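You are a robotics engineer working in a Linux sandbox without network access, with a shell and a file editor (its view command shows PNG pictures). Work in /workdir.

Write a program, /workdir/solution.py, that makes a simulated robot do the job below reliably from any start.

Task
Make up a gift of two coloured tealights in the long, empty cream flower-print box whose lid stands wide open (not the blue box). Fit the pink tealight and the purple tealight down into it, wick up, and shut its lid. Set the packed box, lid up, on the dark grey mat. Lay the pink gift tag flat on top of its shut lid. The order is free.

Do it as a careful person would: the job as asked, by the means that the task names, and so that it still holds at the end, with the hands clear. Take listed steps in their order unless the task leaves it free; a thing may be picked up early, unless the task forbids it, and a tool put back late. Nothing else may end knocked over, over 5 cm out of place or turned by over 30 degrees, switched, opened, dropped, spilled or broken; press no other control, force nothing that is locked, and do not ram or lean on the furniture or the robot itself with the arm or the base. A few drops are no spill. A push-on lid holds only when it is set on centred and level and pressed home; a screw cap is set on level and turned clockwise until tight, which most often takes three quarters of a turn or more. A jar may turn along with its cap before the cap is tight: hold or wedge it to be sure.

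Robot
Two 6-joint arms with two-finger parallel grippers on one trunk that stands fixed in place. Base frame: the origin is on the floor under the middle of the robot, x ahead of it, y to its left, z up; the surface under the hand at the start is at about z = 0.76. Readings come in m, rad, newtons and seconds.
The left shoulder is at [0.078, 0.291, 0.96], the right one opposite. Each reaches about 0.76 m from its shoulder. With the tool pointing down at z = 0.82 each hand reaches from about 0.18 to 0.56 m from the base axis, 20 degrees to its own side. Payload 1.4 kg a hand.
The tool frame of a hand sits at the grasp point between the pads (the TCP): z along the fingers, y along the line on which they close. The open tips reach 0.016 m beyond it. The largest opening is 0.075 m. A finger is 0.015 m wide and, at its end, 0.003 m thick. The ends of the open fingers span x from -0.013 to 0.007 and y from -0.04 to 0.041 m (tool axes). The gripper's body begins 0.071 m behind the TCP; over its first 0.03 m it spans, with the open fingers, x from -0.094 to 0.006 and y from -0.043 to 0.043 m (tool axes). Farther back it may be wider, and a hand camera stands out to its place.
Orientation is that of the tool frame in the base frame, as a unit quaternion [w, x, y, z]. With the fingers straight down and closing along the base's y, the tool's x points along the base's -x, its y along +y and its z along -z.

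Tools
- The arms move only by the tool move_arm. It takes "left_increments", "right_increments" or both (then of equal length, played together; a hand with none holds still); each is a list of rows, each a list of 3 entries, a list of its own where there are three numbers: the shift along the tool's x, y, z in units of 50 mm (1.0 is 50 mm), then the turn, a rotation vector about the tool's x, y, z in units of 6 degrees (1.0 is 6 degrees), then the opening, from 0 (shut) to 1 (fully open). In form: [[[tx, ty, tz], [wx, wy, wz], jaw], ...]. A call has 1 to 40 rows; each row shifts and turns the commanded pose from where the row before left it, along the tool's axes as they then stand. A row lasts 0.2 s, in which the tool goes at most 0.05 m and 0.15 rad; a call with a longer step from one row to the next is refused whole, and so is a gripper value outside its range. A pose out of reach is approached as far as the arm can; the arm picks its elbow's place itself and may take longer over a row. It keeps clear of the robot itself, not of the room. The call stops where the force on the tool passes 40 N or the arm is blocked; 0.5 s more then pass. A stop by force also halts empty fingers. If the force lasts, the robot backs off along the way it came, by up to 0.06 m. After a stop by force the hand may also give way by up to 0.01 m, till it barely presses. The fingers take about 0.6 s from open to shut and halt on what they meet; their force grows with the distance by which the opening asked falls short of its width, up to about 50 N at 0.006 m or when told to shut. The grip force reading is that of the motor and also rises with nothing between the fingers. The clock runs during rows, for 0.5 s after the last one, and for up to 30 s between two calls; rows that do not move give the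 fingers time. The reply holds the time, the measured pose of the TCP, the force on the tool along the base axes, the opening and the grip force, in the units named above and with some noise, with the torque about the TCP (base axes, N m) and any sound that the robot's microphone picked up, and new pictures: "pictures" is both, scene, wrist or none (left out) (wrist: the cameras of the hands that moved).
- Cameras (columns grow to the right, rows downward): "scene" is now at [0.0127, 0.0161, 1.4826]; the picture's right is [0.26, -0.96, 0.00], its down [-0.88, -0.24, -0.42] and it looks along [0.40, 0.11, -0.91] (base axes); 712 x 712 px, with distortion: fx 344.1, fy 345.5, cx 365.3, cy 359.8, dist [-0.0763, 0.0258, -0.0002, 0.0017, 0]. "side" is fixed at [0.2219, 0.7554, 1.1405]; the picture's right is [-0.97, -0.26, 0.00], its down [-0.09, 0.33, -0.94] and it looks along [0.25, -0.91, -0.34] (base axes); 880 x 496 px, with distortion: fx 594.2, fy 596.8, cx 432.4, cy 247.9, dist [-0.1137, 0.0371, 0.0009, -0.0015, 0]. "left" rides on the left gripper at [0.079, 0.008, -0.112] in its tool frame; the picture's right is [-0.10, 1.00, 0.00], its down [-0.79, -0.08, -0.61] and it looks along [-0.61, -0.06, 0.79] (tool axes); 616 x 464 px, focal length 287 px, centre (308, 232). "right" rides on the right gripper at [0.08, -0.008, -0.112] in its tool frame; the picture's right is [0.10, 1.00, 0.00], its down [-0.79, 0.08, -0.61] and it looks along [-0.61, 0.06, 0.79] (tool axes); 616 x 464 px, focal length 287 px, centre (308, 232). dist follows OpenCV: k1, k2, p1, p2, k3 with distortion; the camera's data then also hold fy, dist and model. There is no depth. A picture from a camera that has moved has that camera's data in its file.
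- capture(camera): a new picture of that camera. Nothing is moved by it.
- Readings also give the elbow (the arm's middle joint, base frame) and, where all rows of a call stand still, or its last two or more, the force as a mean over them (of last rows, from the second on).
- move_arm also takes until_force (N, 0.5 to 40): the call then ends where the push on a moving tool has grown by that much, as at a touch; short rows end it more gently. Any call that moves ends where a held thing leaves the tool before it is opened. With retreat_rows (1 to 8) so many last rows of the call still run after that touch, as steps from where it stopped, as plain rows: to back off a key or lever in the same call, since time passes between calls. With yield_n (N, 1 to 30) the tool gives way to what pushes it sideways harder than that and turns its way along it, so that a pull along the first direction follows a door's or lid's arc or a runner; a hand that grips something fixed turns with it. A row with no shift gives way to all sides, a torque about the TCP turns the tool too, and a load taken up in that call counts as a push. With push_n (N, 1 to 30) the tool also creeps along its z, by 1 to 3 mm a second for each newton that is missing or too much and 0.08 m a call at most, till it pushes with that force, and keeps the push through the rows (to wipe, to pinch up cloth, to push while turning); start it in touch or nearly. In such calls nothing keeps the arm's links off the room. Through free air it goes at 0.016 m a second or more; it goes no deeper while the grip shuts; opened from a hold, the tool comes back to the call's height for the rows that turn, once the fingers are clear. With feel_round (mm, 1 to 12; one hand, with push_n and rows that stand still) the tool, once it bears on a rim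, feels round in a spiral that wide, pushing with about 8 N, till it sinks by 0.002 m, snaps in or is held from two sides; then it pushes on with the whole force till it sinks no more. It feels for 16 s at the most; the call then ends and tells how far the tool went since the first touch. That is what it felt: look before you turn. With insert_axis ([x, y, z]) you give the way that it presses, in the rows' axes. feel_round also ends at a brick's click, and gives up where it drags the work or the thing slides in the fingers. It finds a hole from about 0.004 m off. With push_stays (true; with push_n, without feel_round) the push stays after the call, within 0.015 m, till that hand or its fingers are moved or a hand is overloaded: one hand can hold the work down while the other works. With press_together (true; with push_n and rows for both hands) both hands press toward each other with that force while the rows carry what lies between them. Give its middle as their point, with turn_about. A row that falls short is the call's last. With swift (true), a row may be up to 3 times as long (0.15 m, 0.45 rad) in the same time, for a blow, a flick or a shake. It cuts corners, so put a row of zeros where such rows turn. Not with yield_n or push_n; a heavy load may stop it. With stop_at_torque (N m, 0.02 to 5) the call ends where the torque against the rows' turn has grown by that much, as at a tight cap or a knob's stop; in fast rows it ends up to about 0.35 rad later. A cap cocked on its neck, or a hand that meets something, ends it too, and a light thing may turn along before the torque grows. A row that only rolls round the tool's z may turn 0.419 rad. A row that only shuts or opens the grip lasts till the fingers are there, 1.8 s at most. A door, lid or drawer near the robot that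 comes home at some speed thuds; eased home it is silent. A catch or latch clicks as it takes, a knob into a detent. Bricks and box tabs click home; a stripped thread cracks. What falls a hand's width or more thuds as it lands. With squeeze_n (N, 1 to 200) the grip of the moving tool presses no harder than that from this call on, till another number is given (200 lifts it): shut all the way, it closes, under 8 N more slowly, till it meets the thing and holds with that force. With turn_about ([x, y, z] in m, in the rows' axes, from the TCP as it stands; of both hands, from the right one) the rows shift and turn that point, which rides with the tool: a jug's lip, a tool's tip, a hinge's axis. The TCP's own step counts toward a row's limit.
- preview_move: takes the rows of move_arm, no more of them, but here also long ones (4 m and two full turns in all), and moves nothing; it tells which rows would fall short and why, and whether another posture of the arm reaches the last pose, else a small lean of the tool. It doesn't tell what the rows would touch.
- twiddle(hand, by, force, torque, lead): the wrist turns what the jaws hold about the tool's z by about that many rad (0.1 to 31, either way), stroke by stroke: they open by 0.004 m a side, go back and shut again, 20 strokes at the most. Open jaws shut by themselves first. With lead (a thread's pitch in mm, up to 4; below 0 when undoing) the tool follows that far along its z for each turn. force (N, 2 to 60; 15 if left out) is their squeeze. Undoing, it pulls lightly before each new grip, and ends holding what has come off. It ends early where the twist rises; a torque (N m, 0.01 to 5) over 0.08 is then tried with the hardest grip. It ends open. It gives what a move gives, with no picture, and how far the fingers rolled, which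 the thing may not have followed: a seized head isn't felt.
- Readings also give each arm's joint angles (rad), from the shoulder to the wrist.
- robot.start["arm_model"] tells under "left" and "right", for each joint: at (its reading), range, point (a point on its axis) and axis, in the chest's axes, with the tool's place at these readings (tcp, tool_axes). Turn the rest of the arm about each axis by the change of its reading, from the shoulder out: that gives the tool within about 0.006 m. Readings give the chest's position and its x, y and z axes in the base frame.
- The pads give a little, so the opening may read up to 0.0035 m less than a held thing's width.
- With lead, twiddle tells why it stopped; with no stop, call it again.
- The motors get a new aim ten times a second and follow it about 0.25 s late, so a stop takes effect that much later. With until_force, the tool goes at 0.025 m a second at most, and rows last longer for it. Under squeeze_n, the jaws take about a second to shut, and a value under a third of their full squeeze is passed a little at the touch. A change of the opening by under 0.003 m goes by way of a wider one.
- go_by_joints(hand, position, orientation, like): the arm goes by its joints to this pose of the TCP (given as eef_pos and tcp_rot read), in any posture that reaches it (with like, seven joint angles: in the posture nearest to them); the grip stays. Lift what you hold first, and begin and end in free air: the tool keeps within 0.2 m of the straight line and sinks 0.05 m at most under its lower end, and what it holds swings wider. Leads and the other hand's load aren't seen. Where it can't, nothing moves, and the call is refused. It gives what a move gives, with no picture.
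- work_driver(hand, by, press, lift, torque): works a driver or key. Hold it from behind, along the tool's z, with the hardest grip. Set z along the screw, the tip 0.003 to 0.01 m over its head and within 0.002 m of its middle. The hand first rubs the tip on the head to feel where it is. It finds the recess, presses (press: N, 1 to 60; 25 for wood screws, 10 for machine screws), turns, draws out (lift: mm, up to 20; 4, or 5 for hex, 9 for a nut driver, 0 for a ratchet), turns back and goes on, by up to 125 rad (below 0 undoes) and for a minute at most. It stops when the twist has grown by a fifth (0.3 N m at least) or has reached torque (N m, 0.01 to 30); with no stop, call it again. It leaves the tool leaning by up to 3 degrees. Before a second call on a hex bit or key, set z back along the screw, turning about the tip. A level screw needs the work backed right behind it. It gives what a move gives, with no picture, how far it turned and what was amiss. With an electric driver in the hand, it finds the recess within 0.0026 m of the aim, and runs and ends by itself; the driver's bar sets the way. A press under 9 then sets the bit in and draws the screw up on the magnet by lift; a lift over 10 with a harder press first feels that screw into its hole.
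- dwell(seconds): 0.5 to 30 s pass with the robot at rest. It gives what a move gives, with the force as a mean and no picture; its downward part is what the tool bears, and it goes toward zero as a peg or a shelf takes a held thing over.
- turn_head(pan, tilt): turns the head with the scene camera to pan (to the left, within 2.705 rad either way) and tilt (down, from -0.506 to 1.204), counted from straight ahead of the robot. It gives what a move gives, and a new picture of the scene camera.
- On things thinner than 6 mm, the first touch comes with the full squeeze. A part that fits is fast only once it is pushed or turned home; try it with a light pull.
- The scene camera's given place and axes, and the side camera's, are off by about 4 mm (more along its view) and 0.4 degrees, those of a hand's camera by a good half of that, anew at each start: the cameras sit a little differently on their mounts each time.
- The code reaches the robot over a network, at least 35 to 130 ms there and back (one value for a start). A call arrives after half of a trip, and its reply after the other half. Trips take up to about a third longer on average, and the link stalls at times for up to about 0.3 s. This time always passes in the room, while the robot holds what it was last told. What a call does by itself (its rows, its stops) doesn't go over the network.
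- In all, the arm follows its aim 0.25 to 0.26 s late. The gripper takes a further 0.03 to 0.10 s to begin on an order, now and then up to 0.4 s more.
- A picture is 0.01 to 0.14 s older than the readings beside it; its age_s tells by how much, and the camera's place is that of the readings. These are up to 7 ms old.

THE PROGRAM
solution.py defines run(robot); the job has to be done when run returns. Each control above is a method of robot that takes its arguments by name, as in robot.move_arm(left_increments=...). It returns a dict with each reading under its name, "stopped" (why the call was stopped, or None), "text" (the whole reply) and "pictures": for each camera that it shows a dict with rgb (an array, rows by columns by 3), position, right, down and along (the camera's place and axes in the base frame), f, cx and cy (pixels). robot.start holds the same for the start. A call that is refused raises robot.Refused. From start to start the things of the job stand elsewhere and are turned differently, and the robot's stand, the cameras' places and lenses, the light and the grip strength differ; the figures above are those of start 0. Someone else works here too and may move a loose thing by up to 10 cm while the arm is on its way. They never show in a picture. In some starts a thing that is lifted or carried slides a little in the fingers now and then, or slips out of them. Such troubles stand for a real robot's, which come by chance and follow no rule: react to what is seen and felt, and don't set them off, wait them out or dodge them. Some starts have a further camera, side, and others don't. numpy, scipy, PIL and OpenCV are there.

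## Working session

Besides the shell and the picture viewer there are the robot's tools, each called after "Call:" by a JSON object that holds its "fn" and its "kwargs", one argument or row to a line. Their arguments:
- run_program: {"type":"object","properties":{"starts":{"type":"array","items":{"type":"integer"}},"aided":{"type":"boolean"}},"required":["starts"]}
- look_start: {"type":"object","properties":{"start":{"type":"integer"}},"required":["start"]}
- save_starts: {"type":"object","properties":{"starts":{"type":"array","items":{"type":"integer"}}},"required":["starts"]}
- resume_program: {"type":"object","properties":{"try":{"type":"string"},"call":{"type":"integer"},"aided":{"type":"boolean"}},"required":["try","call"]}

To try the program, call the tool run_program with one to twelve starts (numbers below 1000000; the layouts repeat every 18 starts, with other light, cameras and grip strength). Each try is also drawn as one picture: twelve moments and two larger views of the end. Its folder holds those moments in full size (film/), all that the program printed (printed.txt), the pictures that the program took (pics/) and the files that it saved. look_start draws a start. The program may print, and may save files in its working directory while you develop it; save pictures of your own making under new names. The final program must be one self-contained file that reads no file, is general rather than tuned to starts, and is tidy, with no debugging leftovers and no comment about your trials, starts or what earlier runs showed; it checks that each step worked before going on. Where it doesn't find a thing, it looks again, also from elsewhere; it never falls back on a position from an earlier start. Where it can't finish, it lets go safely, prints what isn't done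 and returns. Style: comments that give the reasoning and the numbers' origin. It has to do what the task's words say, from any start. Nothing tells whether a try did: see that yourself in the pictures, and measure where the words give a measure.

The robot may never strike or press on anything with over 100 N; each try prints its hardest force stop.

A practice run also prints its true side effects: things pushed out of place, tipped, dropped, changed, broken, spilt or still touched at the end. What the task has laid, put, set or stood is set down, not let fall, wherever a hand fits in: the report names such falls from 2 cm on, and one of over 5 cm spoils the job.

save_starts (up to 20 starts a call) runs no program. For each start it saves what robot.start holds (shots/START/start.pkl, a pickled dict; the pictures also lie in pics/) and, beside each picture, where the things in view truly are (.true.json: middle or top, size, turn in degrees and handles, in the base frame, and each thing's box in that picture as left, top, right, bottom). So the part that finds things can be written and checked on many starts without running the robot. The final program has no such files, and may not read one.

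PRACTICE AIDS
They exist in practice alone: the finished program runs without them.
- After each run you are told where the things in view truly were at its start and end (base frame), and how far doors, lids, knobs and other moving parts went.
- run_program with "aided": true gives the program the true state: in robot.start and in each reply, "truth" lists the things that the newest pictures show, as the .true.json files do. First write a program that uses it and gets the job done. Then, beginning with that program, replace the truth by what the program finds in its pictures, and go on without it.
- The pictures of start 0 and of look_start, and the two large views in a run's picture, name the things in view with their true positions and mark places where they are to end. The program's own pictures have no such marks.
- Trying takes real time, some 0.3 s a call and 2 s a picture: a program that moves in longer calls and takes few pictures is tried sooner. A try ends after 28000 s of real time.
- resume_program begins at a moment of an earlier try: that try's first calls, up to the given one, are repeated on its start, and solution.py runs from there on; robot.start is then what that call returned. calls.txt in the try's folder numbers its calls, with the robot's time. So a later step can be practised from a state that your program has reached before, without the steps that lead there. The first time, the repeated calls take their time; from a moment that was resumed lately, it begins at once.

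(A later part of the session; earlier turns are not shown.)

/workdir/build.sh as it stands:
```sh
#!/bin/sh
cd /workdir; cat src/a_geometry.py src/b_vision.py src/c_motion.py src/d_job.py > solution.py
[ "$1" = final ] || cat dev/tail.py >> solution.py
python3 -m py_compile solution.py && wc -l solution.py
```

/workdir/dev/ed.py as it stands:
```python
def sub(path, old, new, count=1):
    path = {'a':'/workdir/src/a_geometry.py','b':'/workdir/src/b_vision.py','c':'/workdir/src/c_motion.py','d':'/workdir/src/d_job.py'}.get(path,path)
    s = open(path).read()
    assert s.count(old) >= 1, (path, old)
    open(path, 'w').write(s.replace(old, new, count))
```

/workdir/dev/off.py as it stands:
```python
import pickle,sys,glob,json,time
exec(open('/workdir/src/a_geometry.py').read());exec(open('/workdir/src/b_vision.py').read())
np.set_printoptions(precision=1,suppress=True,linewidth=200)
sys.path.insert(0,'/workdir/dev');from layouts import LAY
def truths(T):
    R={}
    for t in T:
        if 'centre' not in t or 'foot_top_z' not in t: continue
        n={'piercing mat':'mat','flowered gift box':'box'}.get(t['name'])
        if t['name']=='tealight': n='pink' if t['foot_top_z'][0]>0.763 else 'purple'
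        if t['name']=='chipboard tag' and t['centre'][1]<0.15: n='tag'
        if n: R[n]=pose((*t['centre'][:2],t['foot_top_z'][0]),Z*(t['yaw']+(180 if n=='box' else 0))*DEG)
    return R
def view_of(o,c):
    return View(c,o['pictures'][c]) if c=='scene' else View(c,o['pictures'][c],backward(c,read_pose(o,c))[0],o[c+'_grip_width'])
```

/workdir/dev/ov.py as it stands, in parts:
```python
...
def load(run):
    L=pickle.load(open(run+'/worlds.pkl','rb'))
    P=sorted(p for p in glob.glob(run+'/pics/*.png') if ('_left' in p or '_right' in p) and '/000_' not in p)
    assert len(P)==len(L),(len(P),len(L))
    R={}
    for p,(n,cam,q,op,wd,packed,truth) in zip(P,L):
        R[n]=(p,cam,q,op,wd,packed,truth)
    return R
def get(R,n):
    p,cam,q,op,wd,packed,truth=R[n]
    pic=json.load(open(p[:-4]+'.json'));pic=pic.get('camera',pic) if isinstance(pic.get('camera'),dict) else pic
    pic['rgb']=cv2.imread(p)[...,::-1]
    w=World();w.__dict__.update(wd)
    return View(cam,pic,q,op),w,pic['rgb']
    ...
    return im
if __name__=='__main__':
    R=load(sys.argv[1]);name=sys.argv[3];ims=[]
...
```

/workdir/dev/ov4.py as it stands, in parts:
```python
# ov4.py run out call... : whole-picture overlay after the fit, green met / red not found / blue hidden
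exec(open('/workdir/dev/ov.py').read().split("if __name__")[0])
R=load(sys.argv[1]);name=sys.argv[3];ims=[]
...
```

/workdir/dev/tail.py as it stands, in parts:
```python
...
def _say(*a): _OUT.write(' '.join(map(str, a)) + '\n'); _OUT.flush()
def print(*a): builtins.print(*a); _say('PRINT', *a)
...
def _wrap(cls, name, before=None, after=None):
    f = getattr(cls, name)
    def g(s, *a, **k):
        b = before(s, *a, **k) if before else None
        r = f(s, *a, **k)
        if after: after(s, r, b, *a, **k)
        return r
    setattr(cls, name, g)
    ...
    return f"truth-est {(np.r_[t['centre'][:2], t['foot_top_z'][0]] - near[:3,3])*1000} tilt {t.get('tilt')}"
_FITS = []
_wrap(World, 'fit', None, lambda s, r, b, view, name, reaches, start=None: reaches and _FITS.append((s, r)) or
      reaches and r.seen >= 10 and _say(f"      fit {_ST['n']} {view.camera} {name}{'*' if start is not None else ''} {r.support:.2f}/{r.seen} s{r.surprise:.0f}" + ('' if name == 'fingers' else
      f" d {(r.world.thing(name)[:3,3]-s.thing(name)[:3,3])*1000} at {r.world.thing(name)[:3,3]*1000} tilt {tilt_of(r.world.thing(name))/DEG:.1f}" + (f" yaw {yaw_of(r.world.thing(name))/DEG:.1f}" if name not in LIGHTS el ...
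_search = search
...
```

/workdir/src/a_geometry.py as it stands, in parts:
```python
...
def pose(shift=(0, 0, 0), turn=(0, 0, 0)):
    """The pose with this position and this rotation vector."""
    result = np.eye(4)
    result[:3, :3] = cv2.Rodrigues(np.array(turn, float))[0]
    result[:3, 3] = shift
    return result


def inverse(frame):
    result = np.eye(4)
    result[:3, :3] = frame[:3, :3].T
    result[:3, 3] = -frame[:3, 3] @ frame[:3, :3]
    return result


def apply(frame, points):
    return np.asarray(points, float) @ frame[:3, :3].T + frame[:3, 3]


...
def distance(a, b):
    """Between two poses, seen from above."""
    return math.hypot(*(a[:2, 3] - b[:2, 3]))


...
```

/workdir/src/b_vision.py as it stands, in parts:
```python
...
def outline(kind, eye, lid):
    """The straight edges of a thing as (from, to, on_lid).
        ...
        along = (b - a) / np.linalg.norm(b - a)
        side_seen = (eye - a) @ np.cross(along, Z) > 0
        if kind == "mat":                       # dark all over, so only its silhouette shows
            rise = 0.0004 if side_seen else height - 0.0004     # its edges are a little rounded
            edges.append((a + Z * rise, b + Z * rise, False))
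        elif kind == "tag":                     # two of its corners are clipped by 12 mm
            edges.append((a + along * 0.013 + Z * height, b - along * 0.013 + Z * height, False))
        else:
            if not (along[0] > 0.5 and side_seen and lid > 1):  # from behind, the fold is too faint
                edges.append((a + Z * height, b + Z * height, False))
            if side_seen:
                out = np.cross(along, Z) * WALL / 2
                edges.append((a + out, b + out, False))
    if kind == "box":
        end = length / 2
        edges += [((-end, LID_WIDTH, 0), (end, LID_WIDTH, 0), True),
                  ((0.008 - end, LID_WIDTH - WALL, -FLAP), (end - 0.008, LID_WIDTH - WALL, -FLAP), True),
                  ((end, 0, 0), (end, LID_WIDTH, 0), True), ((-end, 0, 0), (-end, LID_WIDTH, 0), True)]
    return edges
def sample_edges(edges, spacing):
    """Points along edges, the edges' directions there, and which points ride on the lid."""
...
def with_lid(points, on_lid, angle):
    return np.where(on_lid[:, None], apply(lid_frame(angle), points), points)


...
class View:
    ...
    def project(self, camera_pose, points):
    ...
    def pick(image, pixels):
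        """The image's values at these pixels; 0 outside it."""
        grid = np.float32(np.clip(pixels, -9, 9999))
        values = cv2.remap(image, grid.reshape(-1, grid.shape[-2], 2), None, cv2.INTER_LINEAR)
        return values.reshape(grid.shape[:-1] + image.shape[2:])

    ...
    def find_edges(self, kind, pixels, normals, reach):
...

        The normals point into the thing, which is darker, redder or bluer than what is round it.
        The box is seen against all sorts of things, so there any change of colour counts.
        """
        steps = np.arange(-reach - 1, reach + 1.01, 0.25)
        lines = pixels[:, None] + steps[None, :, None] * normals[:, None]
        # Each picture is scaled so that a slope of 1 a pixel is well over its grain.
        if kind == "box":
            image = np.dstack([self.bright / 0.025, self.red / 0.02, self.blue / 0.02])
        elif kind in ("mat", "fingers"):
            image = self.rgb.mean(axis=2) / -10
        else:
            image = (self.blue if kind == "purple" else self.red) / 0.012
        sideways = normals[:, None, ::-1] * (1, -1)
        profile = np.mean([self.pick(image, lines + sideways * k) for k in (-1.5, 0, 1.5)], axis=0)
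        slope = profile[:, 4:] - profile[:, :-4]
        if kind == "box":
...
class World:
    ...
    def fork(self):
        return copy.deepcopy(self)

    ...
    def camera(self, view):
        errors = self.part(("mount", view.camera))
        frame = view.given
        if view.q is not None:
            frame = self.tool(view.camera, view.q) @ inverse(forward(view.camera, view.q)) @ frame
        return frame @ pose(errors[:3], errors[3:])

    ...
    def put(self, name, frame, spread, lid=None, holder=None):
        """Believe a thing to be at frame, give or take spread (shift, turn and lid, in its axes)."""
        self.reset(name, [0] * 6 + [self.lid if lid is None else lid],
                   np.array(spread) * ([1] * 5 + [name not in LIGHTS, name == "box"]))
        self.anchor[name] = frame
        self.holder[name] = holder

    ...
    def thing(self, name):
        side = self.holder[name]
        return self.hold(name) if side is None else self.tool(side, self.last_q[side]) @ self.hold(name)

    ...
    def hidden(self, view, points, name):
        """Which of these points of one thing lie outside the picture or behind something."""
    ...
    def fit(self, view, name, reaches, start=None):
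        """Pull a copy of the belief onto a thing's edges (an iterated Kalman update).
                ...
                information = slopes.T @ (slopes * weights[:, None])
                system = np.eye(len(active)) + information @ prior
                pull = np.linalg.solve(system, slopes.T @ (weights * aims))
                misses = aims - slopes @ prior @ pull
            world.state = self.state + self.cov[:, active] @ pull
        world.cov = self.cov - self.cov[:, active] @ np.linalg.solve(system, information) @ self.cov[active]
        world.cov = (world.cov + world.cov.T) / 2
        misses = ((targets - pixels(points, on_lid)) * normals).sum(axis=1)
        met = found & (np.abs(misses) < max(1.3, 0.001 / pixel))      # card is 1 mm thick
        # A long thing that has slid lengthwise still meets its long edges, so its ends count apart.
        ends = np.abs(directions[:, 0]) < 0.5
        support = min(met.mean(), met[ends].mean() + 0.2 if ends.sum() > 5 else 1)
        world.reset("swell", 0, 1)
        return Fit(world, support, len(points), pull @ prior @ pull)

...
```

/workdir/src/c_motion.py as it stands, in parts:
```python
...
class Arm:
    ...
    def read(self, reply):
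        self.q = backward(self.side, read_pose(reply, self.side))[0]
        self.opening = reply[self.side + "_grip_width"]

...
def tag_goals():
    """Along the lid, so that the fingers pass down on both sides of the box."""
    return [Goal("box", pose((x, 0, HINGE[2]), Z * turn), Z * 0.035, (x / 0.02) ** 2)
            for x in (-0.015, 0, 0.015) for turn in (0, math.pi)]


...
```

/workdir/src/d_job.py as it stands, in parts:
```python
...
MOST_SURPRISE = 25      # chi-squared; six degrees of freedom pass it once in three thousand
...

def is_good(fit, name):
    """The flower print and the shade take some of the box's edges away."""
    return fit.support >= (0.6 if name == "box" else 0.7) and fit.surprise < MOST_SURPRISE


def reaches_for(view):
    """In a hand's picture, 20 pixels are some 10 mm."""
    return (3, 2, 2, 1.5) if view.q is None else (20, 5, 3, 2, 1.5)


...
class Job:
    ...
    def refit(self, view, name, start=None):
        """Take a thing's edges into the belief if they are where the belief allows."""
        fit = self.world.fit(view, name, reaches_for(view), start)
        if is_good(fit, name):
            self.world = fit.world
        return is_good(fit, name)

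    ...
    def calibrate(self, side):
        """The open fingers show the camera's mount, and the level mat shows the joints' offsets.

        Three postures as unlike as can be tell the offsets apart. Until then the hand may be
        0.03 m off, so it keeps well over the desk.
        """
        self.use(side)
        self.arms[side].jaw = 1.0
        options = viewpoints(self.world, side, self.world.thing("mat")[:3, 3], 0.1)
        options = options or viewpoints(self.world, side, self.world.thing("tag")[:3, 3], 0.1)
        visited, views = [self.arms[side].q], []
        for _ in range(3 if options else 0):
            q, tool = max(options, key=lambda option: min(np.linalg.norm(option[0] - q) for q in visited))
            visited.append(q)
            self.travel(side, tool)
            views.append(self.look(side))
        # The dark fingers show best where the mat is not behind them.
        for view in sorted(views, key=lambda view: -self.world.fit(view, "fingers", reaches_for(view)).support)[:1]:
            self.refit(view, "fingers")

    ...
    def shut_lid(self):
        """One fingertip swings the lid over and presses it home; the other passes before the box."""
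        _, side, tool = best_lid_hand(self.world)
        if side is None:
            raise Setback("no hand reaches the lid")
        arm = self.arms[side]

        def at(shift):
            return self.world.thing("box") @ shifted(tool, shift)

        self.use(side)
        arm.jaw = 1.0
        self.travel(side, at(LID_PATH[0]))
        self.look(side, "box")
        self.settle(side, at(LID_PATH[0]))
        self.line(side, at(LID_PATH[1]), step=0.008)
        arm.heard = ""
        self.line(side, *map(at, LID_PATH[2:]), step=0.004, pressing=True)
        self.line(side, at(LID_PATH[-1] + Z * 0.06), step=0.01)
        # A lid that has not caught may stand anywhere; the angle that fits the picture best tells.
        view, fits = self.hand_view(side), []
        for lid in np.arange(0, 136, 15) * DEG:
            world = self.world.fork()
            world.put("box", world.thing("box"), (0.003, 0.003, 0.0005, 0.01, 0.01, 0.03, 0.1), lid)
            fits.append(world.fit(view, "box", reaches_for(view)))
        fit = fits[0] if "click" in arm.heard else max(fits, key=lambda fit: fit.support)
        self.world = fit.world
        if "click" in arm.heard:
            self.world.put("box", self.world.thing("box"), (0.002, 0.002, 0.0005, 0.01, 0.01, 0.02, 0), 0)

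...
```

```bash
cd /workdir && cat > dev/r4.py <<'EOF'
exec(open('/workdir/dev/ov.py').read().split("if __name__")[0])
rng=np.random.default_rng(0)
def measures(view,w):
    name='box';eye=apply(inverse(w.thing(name)),w.camera(view)[:3,3])
    p,d,l=sample_edges(outline(name,eye,w.lid),0.004)
    s=~w.hidden(view,apply(w.thing(name),with_lid(p,l,w.lid)),name);p,d,l=p[s],d[s],l[s]
    px=lambda p:view.project(w.camera(view),apply(w.thing(name),with_lid(p,l,w.lid)))
    here=px(p);t=px(p+d*1e-4)-here;t/=np.linalg.norm(t,axis=1)[:,None];nn=t[:,::-1]*(1,-1)
    im=np.dstack([view.bright/0.025,view.red/0.02,view.blue/0.02])
    steps=np.arange(-4,4.01,0.5)
    prof=np.mean([view.pick(im,here[:,None]+steps[None,:,None]*nn[:,None]+t[:,None]*k) for k in (-3,-1.5,0,1.5,3)],axis=0)
    sl=np.linalg.norm(prof[:,2:]-prof[:,:-2],axis=2)[:,4:-4].max(axis=1)
    st=np.linalg.norm(prof[:,-4:].mean(axis=1)-prof[:,:4].mean(axis=1),axis=1)
    ends=np.abs(d[:,0])<0.5
    f=lambda m:min(m.mean(),m[ends].mean()+0.2 if ends.sum()>5 else 1)
    return [f(sl>1),f(sl>1.5),f(sl>2),f(sl>3),f(st>3),f((sl>1)&(st>3)),f((sl>2)|(sl>1)&(st>4))]
G=[];B=[]
for run in sys.argv[1:]:
  R=load(run)
  for n in R:
    view,w,rgb=get(R,n)
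    if 'box' not in w.anchor or w.holder['box'] or w.fit(view,'box',()).seen<60: continue
    if np.linalg.norm(w.camera(view)[:3,3]-w.thing('box')[:3,3])>0.24: continue
    best=lambda w:max((w.fit(view,'box',r) for r in ((6,4,2,1.5),(20,5,3,2,1.5))),key=lambda f:f.support-(f.surprise>25))
    f=best(w);G.append([f.support]+measures(view,f.world))
    for k in range(10):
        v=w.fork();a=rng.uniform(0,6.28);r=rng.uniform(0.02,0.1)
        v.put('box',w.thing('box')@pose((r*math.cos(a),r*math.sin(a),0),Z*rng.normal()*0.2*(k%2)),[0.005,0.005,0.001,0.005,0.005,0.06,0.1])
        g=best(v)
        if g.surprise<25 and g.seen>=30 and distance(g.world.thing('box'),f.world.thing('box'))>0.005: B.append([g.support]+measures(view,g.world))
np.set_printoptions(precision=2)
G=np.array(G);B=np.array(B);print(len(G),len(B))
for p in (0,10,50): print('right',p,np.percentile(G,p,axis=0))
for p in (50,90,97,100): print('wrong',p,np.percentile(B,p,axis=0))
EOF
python3 dev/r4.py runs/021_start4 runs/020_start4
```

```text
20 192
right 0 [0.7  0.96 0.95 0.93 0.72 0.85 0.85 0.95]
right 10 [0.77 0.97 0.96 0.94 0.75 0.96 0.95 0.96]
right 50 [0.85 0.98 0.97 0.96 0.82 0.98 0.97 0.98]
wrong 50 [0.38 0.46 0.39 0.31 0.22 0.48 0.42 0.42]
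wrong 90 [0.56 0.7  0.61 0.55 0.45 0.72 0.65 0.68]
wrong 97 [0.64 0.83 0.75 0.72 0.62 0.84 0.81 0.8 ]
wrong 100 [0.8  0.97 0.87 0.87 0.8  0.97 0.94 0.93]
```

```bash
cd /workdir && cp src/b_vision.py /tmp/b0.py && for cfg in "0.05 0.04 0.001" "0.05 0.04 0.0015" "0.04 0.03 0.0015"; do set -- $cfg; cp /tmp/b0.py src/b_vision.py; sed -i "s|self.bright / 0.025, self.red / 0.02, self.blue / 0.02|self.bright / $1, self.red / $2, self.blue / $2|; s|max(1.3, 0.001 / pixel)|max(1.3, $3 / pixel)|" src/b_vision.py; echo $cfg; python3 dev/r4.py runs/021_start4 runs/020_start4 | cut -c1-40; done; CROP=100,0,520,300 K=2 python3 dev/ov4.py runs/021_start4 v/m.png box 73 107 22 98
```

```text
0.05 0.04 0.001
20 192
right 0 [0.7  0.96 0.95 0.93 0.74 0.85 0
right 10 [0.71 0.97 0.96 0.94 0.76 0.95 
right 50 [0.81 0.98 0.97 0.96 0.83 0.98 
wrong 50 [0.29 0.46 0.39 0.33 0.25 0.47 
wrong 90 [0.47 0.69 0.63 0.59 0.47 0.72 
wrong 97 [0.6  0.84 0.74 0.68 0.59 0.83 
wrong 100 [0.74 0.91 0.86 0.84 0.79 0.92
0.05 0.04 0.0015
20 192
right 0 [0.79 0.96 0.95 0.93 0.74 0.85 0
right 10 [0.81 0.97 0.96 0.94 0.76 0.95 
right 50 [0.89 0.98 0.97 0.96 0.83 0.98 
wrong 50 [0.32 0.46 0.39 0.33 0.25 0.47 
wrong 90 [0.51 0.69 0.64 0.59 0.47 0.73 
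wrong 97 [0.69 0.84 0.74 0.68 0.59 0.84 
wrong 100 [0.78 0.91 0.86 0.84 0.79 0.92
0.04 0.03 0.0015
20 192
right 0 [0.76 0.96 0.95 0.93 0.72 0.85 0
right 10 [0.82 0.97 0.96 0.94 0.75 0.95 
right 50 [0.91 0.98 0.97 0.96 0.82 0.98 
wrong 50 [0.35 0.46 0.39 0.33 0.25 0.48 
wrong 90 [0.56 0.7  0.64 0.6  0.48 0.73 
wrong 97 [0.69 0.83 0.76 0.7  0.6  0.85 
wrong 100 [0.81 0.93 0.91 0.89 0.83 0.93
```

View /workdir/v/m.png

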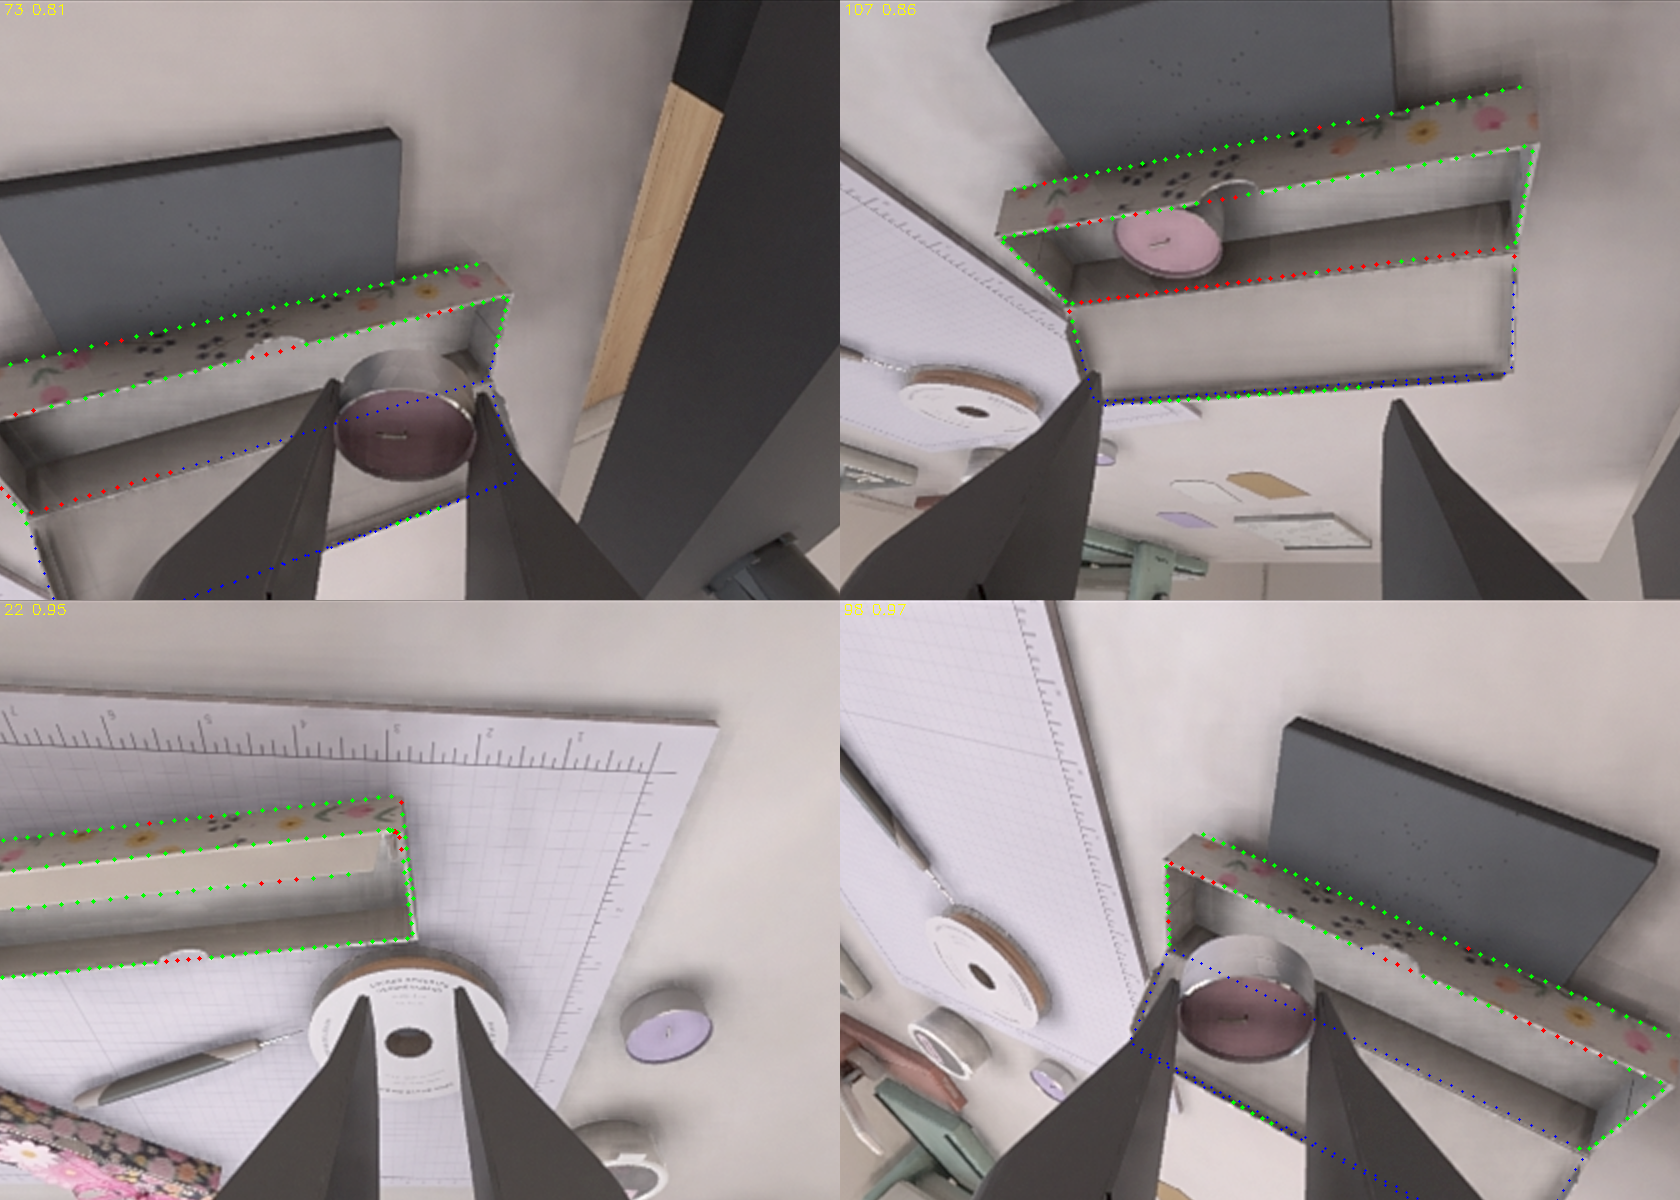

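```bash
cd /workdir && cp /tmp/b0.py src/b_vision.py && python3 - <<'EOF'
exec(open('/workdir/dev/ed.py').read())
sub('b','self.bright / 0.025, self.red / 0.02, self.blue / 0.02','self.bright / 0.05, self.red / 0.04, self.blue / 0.04')
sub('b','''            if not (along[0] > 0.5 and side_seen and lid > 1):  # from behind, the fold is too faint
                edges.append((a + Z * height, b + Z * height, False))
''','''            if along[0] < 0.5:
                edges.append((a + Z * height, b + Z * height, False))
            elif not (side_seen and lid > 1):   # the fold, which is too faint behind an open lid
                edges.append((a + Z * FOLD, b + Z * FOLD, False))
''')
EOF
cp src/b_vision.py /tmp/b1.py; for z in 0.0195 0.020 0.0205; do cp /tmp/b1.py src/b_vision.py; sed -i "s/FOLD/$z/g" src/b_vision.py; echo $z; python3 dev/r4.py runs/021_start4 runs/020_start4 | cut -c1-16 | paste -s; done
```

```text
0.0195
20 192	right 0 [0.67 0.	right 10 [0.75 0	right 50 [0.85 0	wrong 50 [0.3  0	wrong 90 [0.47 0	wrong 97 [0.6  0	wrong 100 [0.74 
0.020
20 192	right 0 [0.61 0.	right 10 [0.77 0	right 50 [0.86 0	wrong 50 [0.3  0	wrong 90 [0.48 0	wrong 97 [0.6  0	wrong 100 [0.74 
0.0205
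20 192	right 0 [0.64 0.	right 10 [0.77 0	right 50 [0.86 0	wrong 50 [0.29 0	wrong 90 [0.46 0	wrong 97 [0.6  0	wrong 100 [0.74 
```

```bash
cd /workdir && cp /tmp/b1.py src/b_vision.py && python3 - <<'EOF'
exec(open('/workdir/dev/ed.py').read())
sub('b','FOLD','HINGE[2]',2)
sub('b','max(1.3, 0.001 / pixel))      # card is 1 mm thick','max(1.3, 0.0013 / pixel))     # the card has two edges 1 mm apart')
sub('d','''def reaches_for(view):
    """In a hand's picture, 20 pixels are some 10 mm."""
    return (3, 2, 2, 1.5) if view.q is None else (20, 5, 3, 2, 1.5)
''','''def best_fit(world, view, name, start=None):
    """In a hand's picture edges are sought close by, and also as far as 20 pixels, some 10 mm."""
    schedules = [(3, 2, 2, 1.5)] if view.q is None else [(6, 4, 3, 2.5), (20, 5, 3, 2.5)]
    return max((world.fit(view, name, reaches, start) for reaches in schedules),
               key=lambda fit: (is_good(fit, name), fit.support))
''')
sub('d','self.world.fit(view, name, reaches_for(view), start)','best_fit(self.world, view, name, start)')
sub('d','self.world.fit(view, "fingers", reaches_for(view))','best_fit(self.world, view, "fingers")')
sub('d','world.fit(view, "box", reaches_for(view))','best_fit(world, view, "box")')
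sub('d','''    """The flower print and the shade take some of the box's edges away."""
    return fit.support >= (0.6 if name == "box" else 0.7) and fit.surprise < MOST_SURPRISE''','''    """A thing in its place shows three quarters of its edges or more; one elsewhere, up to a half."""
    return fit.support >= 0.65 and fit.surprise < MOST_SURPRISE''')
sub('d','def is_good(fit, name):','def is_good(fit):')
sub('d','is_good(fit, name)','is_good(fit)',9)
sub('/workdir/dev/tail.py','''_FITS = []
_wrap(World, 'fit', None, lambda s, r, b, view, name, reaches, start=None: reaches and _FITS.append((s, r)) or
      reaches and r.seen >= 10 and _say(''','''_best_fit = best_fit
def best_fit(s, view, name, start=None):
    r = _best_fit(s, view, name, start)
    r.seen >= 10 and _say(''')
sub('/workdir/dev/tail.py',"""('' if is_good(r, name) else ' BAD')))""","""('' if is_good(r) else ' BAD'))
    return r""")
EOF
./build.sh
```

```text
1514 solution.py
```

Call:
{"fn": "run_program", "kwargs": {
  "starts": [4,0],
  "aided": true
}}

```text
start 4: the program ran to its end; ended at 398 s after 134 calls; force stops 0; side effects: none; picture: runs/022_start4/film.png
truly, at the start (base frame, m): tealight middle [0.469, -0.071, 0.772], turned -54.0 degrees; flowered gift box top [0.485, 0.055, 0.766], turned 99.0 degrees; tealight middle [0.549, 0.249, 0.767], turned -168.0 degrees; flowered gift box lid middle [0.455, 0.05, 0.805], turned to 120.2 degrees (shut 0.0, open 135.0); flowered gift box middle [0.485, 0.055, 0.774], turned 99.0 degrees; piercing mat top [0.31, 0.044, 0.769], turned 77.0 degrees; chipboard tag middle [0.246, -0.11, 0.761], turned 150.0 degrees; piercing mat middle [0.31, 0.044, 0.764], turned 80.0 degrees; peach paper sheet middle [0.495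, -0.4, 0.76], its own corners [[0.417, -0.298, 0.761], [0.425, -0.508, 0.76], [0.573, -0.502, 0.76], [0.565, -0.292, 0.76]], 100% lying open; ribbon middle [0.55, 0.137, 0.771], its own corners [[0.52, 0.152, 0.776], [0.52, 0.152, 0.767], [0.531, 0.107, 0.767], [0.53, 0.107, 0.776]], 13% lying open; peach ribbon spool middle [0.552, 0.137, 0.771], turned -90.0 degrees; powdered tag middle [0.455, -0.625, 0.761], turned -85.0 degrees; chipboard tag middle [0.465, 0.4, 0.761], turned -82.0 degrees; grid pad middle [0.57, 0.002, 0.762], turned -90.0 degrees; paper piercer middle [0.582, 0.034, 0.77], turned -64.0 degrees; rubber stamp middle [0.63, -0.44, 0.773], turned -80.0 degrees
truly, at the end (base frame, m): tealight middle [0.338, 0.038, 0.777], turned -20.0 degrees; flowered gift box top [0.311, 0.043, 0.77], turned -10.0 degrees; tealight middle [0.276, 0.049, 0.777], turned 93.0 degrees; flowered gift box lid middle [0.31, 0.04, 0.788], turned to -0.0 degrees (shut 0.0, open 135.0); flowered gift box middle [0.311, 0.043, 0.778], turned -10.0 degrees; piercing mat top [0.31, 0.044, 0.769], turned 76.0 degrees; chipboard tag middle [0.246, -0.11, 0.761], turned 150.0 degrees; powdered tag middle [0.455, -0.625, 0.761], turned -85.0 degrees; chipboard tag middle [0.465, 0.4, 0.761], turned -82.0 degrees; peach paper sheet middle [0.495, -0.4, 0.76], its own corners [[0.417, -0.298, 0.761], [0.425, -0.508, 0.76], [0.573, -0.502, 0.76], [0.565, -0.292, 0.76]], 100% lying open; score board middle [0.535, 0.613, 0.767], turned -85.0 degrees; heat tile middle [0.5, -0.76, 0.763], turned -90.0 degrees
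truly, parts that move: flowered gift box lid turns from 0 (shut) to 135 (open) degrees: 120.2 at the start, -0 to 135 on the way, -0 at the end; press crank turns from 0 (shut) to 360 (open) degrees: -0 at the start, -0 to -0 on the way, -0 at the end; punch lever turns from 0 (shut) to 20 (open) degrees: -0 at the start, -0 to -0 on the way, -0 at the end
Looking afresh: the box is not where it was
Looking afresh: the box is not between the fingers
Looking afresh: the box is not where it was
Looking afresh: the box is not between the fingers
Looking afresh: the box is not where it was
Not done: setting the box on the mat; laying the tag on the lid

start 0: the program ran to its end; ended at 380 s after 127 calls; force stops 0; side effects: none; picture: runs/022_start0/film.png
truly, at the start (base frame, m): tealight middle [0.5, -0.063, 0.772], turned -110.0 degrees; flowered gift box top [0.485, 0.055, 0.766], turned 99.0 degrees; tealight middle [0.516, 0.274, 0.767], turned -159.0 degrees; flowered gift box lid middle [0.455, 0.05, 0.805], turned to 120.2 degrees (shut 0.0, open 135.0); flowered gift box middle [0.485, 0.055, 0.774], turned 99.0 degrees; piercing mat top [0.312, 0.18, 0.769], turned 148.0 degrees; chipboard tag middle [0.333, -0.18, 0.761], turned 6.0 degrees; piercing mat middle [0.312, 0.18, 0.764], turned 152.0 degrees; peach paper sheet middle [0.495, -0.4, 0.76], its own corners [[0.417, -0.298, 0.761], [0.425, -0.508, 0.76], [0.573, -0.502, 0.76], [0.565, -0.293, 0.76]], 100% lying open; powdered tag middle [0.455, -0.625, 0.761], turned -85.0 degrees; ribbon middle [0.55, 0.137, 0.771], its own corners [[0.52, 0.152, 0.776], [0.52, 0.152, 0.767], [0.531, 0.107, 0.767], [0.53, 0.107, 0.776]], 13% lying open; peach ribbon spool middle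 [0.552, 0.137, 0.771], turned -90.0 degrees; chipboard tag middle [0.465, 0.4, 0.761], turned -82.0 degrees; grid pad middle [0.57, 0.002, 0.762], turned -90.0 degrees; paper piercer middle [0.582, 0.034, 0.77], turned -64.0 degrees; rubber stamp middle [0.63, -0.44, 0.773], turned -80.0 degrees
truly, at the end (base frame, m): tealight middle [0.34, 0.179, 0.777], turned -48.0 degrees; flowered gift box top [0.312, 0.179, 0.77], turned 1.0 degrees; tealight middle [0.276, 0.177, 0.777], turned 126.0 degrees; flowered gift box lid middle [0.312, 0.176, 0.788], turned to -0.0 degrees (shut 0.0, open 135.0); flowered gift box middle [0.312, 0.179, 0.778], turned 1.0 degrees; piercing mat top [0.312, 0.18, 0.769], turned 148.0 degrees; chipboard tag middle [0.296, 0.177, 0.79], turned -178.0 degrees; powdered tag middle [0.455, -0.625, 0.761], turned -85.0 degrees; chipboard tag middle [0.465, 0.4, 0.761], turned -82.0 degrees; score board middle [0.517, 0.605, 0.767], turned -87.0 degrees; peach paper sheet middle [0.495, -0.4, 0.76], its own corners [[0.417, -0.298, 0.761], [0.425, -0.508, 0.76], [0.573, -0.502, 0.76], [0.565, -0.293, 0.76]], 100% lying open; piercing mat middle [0.312, 0.18, 0.764], turned 152.0 degrees
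truly, parts that move: flowered gift box lid turns from 0 (shut) to 135 (open) degrees: 120.2 at the start, -0 to 135 on the way, -0 at the end; green gift box lid turns from 0 (shut) to 135 (open) degrees: -0 at the start, -0 to -0 on the way, -0 at the end; press crank turns from 0 (shut) to 360 (open) degrees: -0 at the start, -0 to -0 on the way, -0 at the end
Looking afresh: the box is not between the fingers
Looking afresh: the box is not where it was
Looking afresh: the box cannot be worked on the mat
Looking afresh: the box cannot be worked on the mat
Not done: setting the box on the mat; laying the tag on the lid
```

```bash
cd /workdir && awk '/== shut_lid/{c++} c>=1' runs/022_start4/out.txt | grep -v " tag \| mat " | cut -c1-180 | head -48
```

```text
== shut_lid [] call 91 t=267
   92 line l to [310.   69.1 864.7] err [-2.5  2.1 -2.3] rot [ 0.5  0.3 -0.1] f [-1.0, 1.5, 0.9] w 0.0748
      fit 93 left box 0.61/161 s3 d [ 0.7 -0.1 -0.2] at [308.3  46.9 768.1] tilt 0.1 yaw 170.4 lid 146 truth-est [ 2.7 -3.9  0.9] tilt 0 BAD
      fit 93 left box 0.65/161 s1 d [ 1.7 -0.5 -0.4] at [309.4  46.6 767.9] tilt 0.1 yaw 170.5 lid 147 truth-est [ 1.6 -3.6  1.1] tilt 0 BAD
PRINT Looking afresh: the box is not where it was
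== survey [] call 93 t=277
   94 line l to [152.3 553.7 976. ] err [-0.4  0.5 -1.8] rot [-0.2  0.4  0. ] f [0.5, 0.3, -2.7] w 0.0748
      search box 0.62@0.307,0.045 0.53@0.107,-0.505 0.51@0.792,0.138
      fit 95 scene box 0.87/245 s0 d [ 0.3 -0.6  0.1] at [308.   46.5 768.4] tilt 0.0 yaw 170.2 lid 149 truth-est [ 3.  -3.5  0.6] tilt 0
      fit 95 scene tag* 1.00/44 s0 d [-0.  0.  0.] at [ 244.3 -107.5  760. ] tilt 1.0 yaw 150.2 truth-est [ 1.7 -2.5 -0. ] tilt 0
== shut_lid [] call 95 t=284
   96 line l to [310.3  68.4 864.8] err [-0.7 -0.4 -0.9] rot [-0.2  0.3 -0.2] f [-0.9, 0.8, 0.5] w 0.0748
      fit 97 left box 0.66/151 s2 d [-0.1  0.4 -0.1] at [307.9  46.9 768.2] tilt 0.0 yaw 170.3 lid 146 truth-est [ 3.1 -3.9  0.8] tilt 0
   98 line l to [310.2  68.8 864.7] err [ 0.1  0.4 -1. ] rot [ 0.4 -0.2 -0.1] f [-1.7, 1.2, 1.0] w 0.0748
   99 line l to [310.2  68.8 818.7] err [ 1.3 -0.4  1.7] rot [-0.1 -0.5  0.4] f [-0.2, -0.7, 2.3] w 0.0748
   !! 100 click None
   100 line l to [298.9   2.8 801.6] err [ 3.6 -0.6  4. ] rot [-0.4 -0.3  0.2] f [2.4, -2.8, 4.4] w 0.0748
   101 line l to [298.9   2.8 861.6] err [ 2.5  0.7 -2.1] rot [ 0.  -0.   0.3] f [0.1, 0.6, -2.3] w 0.0748
      fit 102 left box 0.53/143 s4 d [-3.4 -0.2  0.2] at [304.4  46.8 768.4] tilt 0.4 yaw 170.3 lid -4 truth-est [ 6.6 -3.8  0.6] tilt 0 BAD
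      fit 102 left box 0.78/139 s9 d [ 2.  -1.3  0.3] at [309.9  45.6 768.6] tilt 0.5 yaw 170.4 lid 4 truth-est [ 1.1 -2.6  0.4] tilt 0
      fit 102 left box 0.65/176 s1 d [-0.7  0.  -0.1] at [307.2  46.9 768.2] tilt 0.3 yaw 169.9 lid 31 truth-est [ 3.8 -3.9  0.8] tilt 0
      fit 102 left box 0.62/157 s1 d [ 0.  0. -0.] at [307.9  47.  768.2] tilt 0.3 yaw 170.4 lid 44 truth-est [ 3.1 -4.   0.8] tilt 0 BAD
      fit 102 left box 0.63/139 s1 d [-0.9  0.  -0. ] at [306.9  46.9 768.2] tilt 0.5 yaw 169.9 lid 59 truth-est [ 4.1 -3.9  0.8] tilt 0 BAD
      fit 102 left box 0.71/115 s2 d [-2.4 -0.1 -0.1] at [305.4  46.8 768.2] tilt 0.6 yaw 170.6 lid 74 truth-est [ 5.6 -3.8  0.8] tilt 0
      fit 102 left box 0.61/140 s1 d [-0.9  0.2 -0.1] at [306.9  47.1 768.2] tilt 0.4 yaw 170.2 lid 94 truth-est [ 4.1 -4.1  0.8] tilt 0 BAD
      fit 102 left box 0.58/144 s1 d [-0.6  0.1 -0.1] at [307.3  47.  768.2] tilt 0.4 yaw 170.2 lid 107 truth-est [ 3.7 -4.   0.8] tilt 0 BAD
      fit 102 left box 0.65/150 s1 d [-0.1  0.1 -0. ] at [307.8  47.  768.2] tilt 0.4 yaw 170.3 lid 124 truth-est [ 3.2 -4.   0.8] tilt 0
      fit 102 left box 0.54/152 s1 d [-0.  -0.  -0.1] at [307.8  46.9 768.2] tilt 0.4 yaw 170.1 lid 135 truth-est [ 3.2 -3.9  0.8] tilt 0 BAD
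== survey [] call 102 t=305
   103 line l to [152.3 553.7 976. ] err [ 1.3 -1.3  0.5] rot [-0.4  0.2 -0.2] f [0.9, 3.4, 1.7] w 0.0748
      fit 104 scene mat* 0.99/90 s0 d [ 0. -0.  0.] at [308.3  47.3 760.2] tilt 0.3 yaw 80.6 
      search box 0.72@0.445,0.590 0.69@0.645,-0.043 0.68@0.615,-0.018
      fit 104 scene box 0.71/246 s1 d [ 0.2  4.3 -0.2] at [448.7 599.1 762.3] tilt 1.0 yaw 89.1 lid -2 truth-est [-137.7 -556.1    6.7] tilt 0
      fit 104 scene tag* 1.00/44 s0 d [-0. -0. -0.] at [ 244.6 -107.4  760.1] tilt 1.0 yaw 150.2 truth-est [ 1.4 -2.6 -0.1] tilt 0
== set_box [] call 104 t=314
== take left box lean 15 at [-4.1  0.  22.5] call 104
   105 line l to [448.3 595.2 844.8] err [ 1.6 -0.5  0.5] rot [ 0.1 -0.1 -0.3] f [-2.3, -1.4, 1.3] w 0.0626
      fit 106 left box 0.72/135 s3 d [ 2.1  2.6 -2.3] at [450.8 601.6 760.1] tilt 0.8 yaw 89.9 lid -3 truth-est [-139.8 -558.6    8.9] tilt 0
   107 line l to [450.5 597.5 804.5] err [1.3 0.1 1.3] rot [-0.2 -0.1 -0.4] f [-0.4, -0.1, 1.9] w 0.0626
      fit 108 left box 0.64/159 s1 d [-0.1 -0.1  0.1] at [450.7 601.5 760.1] tilt 0.6 yaw 90.0 lid -4 truth-est [-139.7 -558.5    8.9] tilt 0 BAD
      fit 108 left box 0.65/159 s0 d [-0.3 -0.7 -0.1] at [450.5 601.  760. ] tilt 0.0 yaw 90.0 lid -5 truth-est [-139.5 -558.     9. ] tilt 0
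   109 line l to [450.5 596.8 804.4] err [-1.3  0.2 -0.6] rot [0.1 0.3 0.6] f [-5.6, -3.4, -0.3] w 0.0626
   110 line l to [450.5 596.8 782.4] err [0.2 0.9 9.1] rot [ 0.2 -0.2  0.2] f [-5.6, -4.3, 5.2] w 0.0628
   111 grip (0,) -> 0.0 moved [1.7 1.2 0.2] f [-1.7, -0.3, 5.3]
PRINT Looking afresh: the box is not between the fingers
   112 grip (0.012,) -> 0.0116 moved [-0.2  0.5  1.1] f [2.1, 1.7, 0.1]
== survey [] call 112 t=335
   113 line l to [152.3 553.7 976. ] err [ 0.7 -0.3 -8.5] rot [ 0.4 -0.2  0.3] f [2.0, 3.3, 1.6] w 0.0116
```

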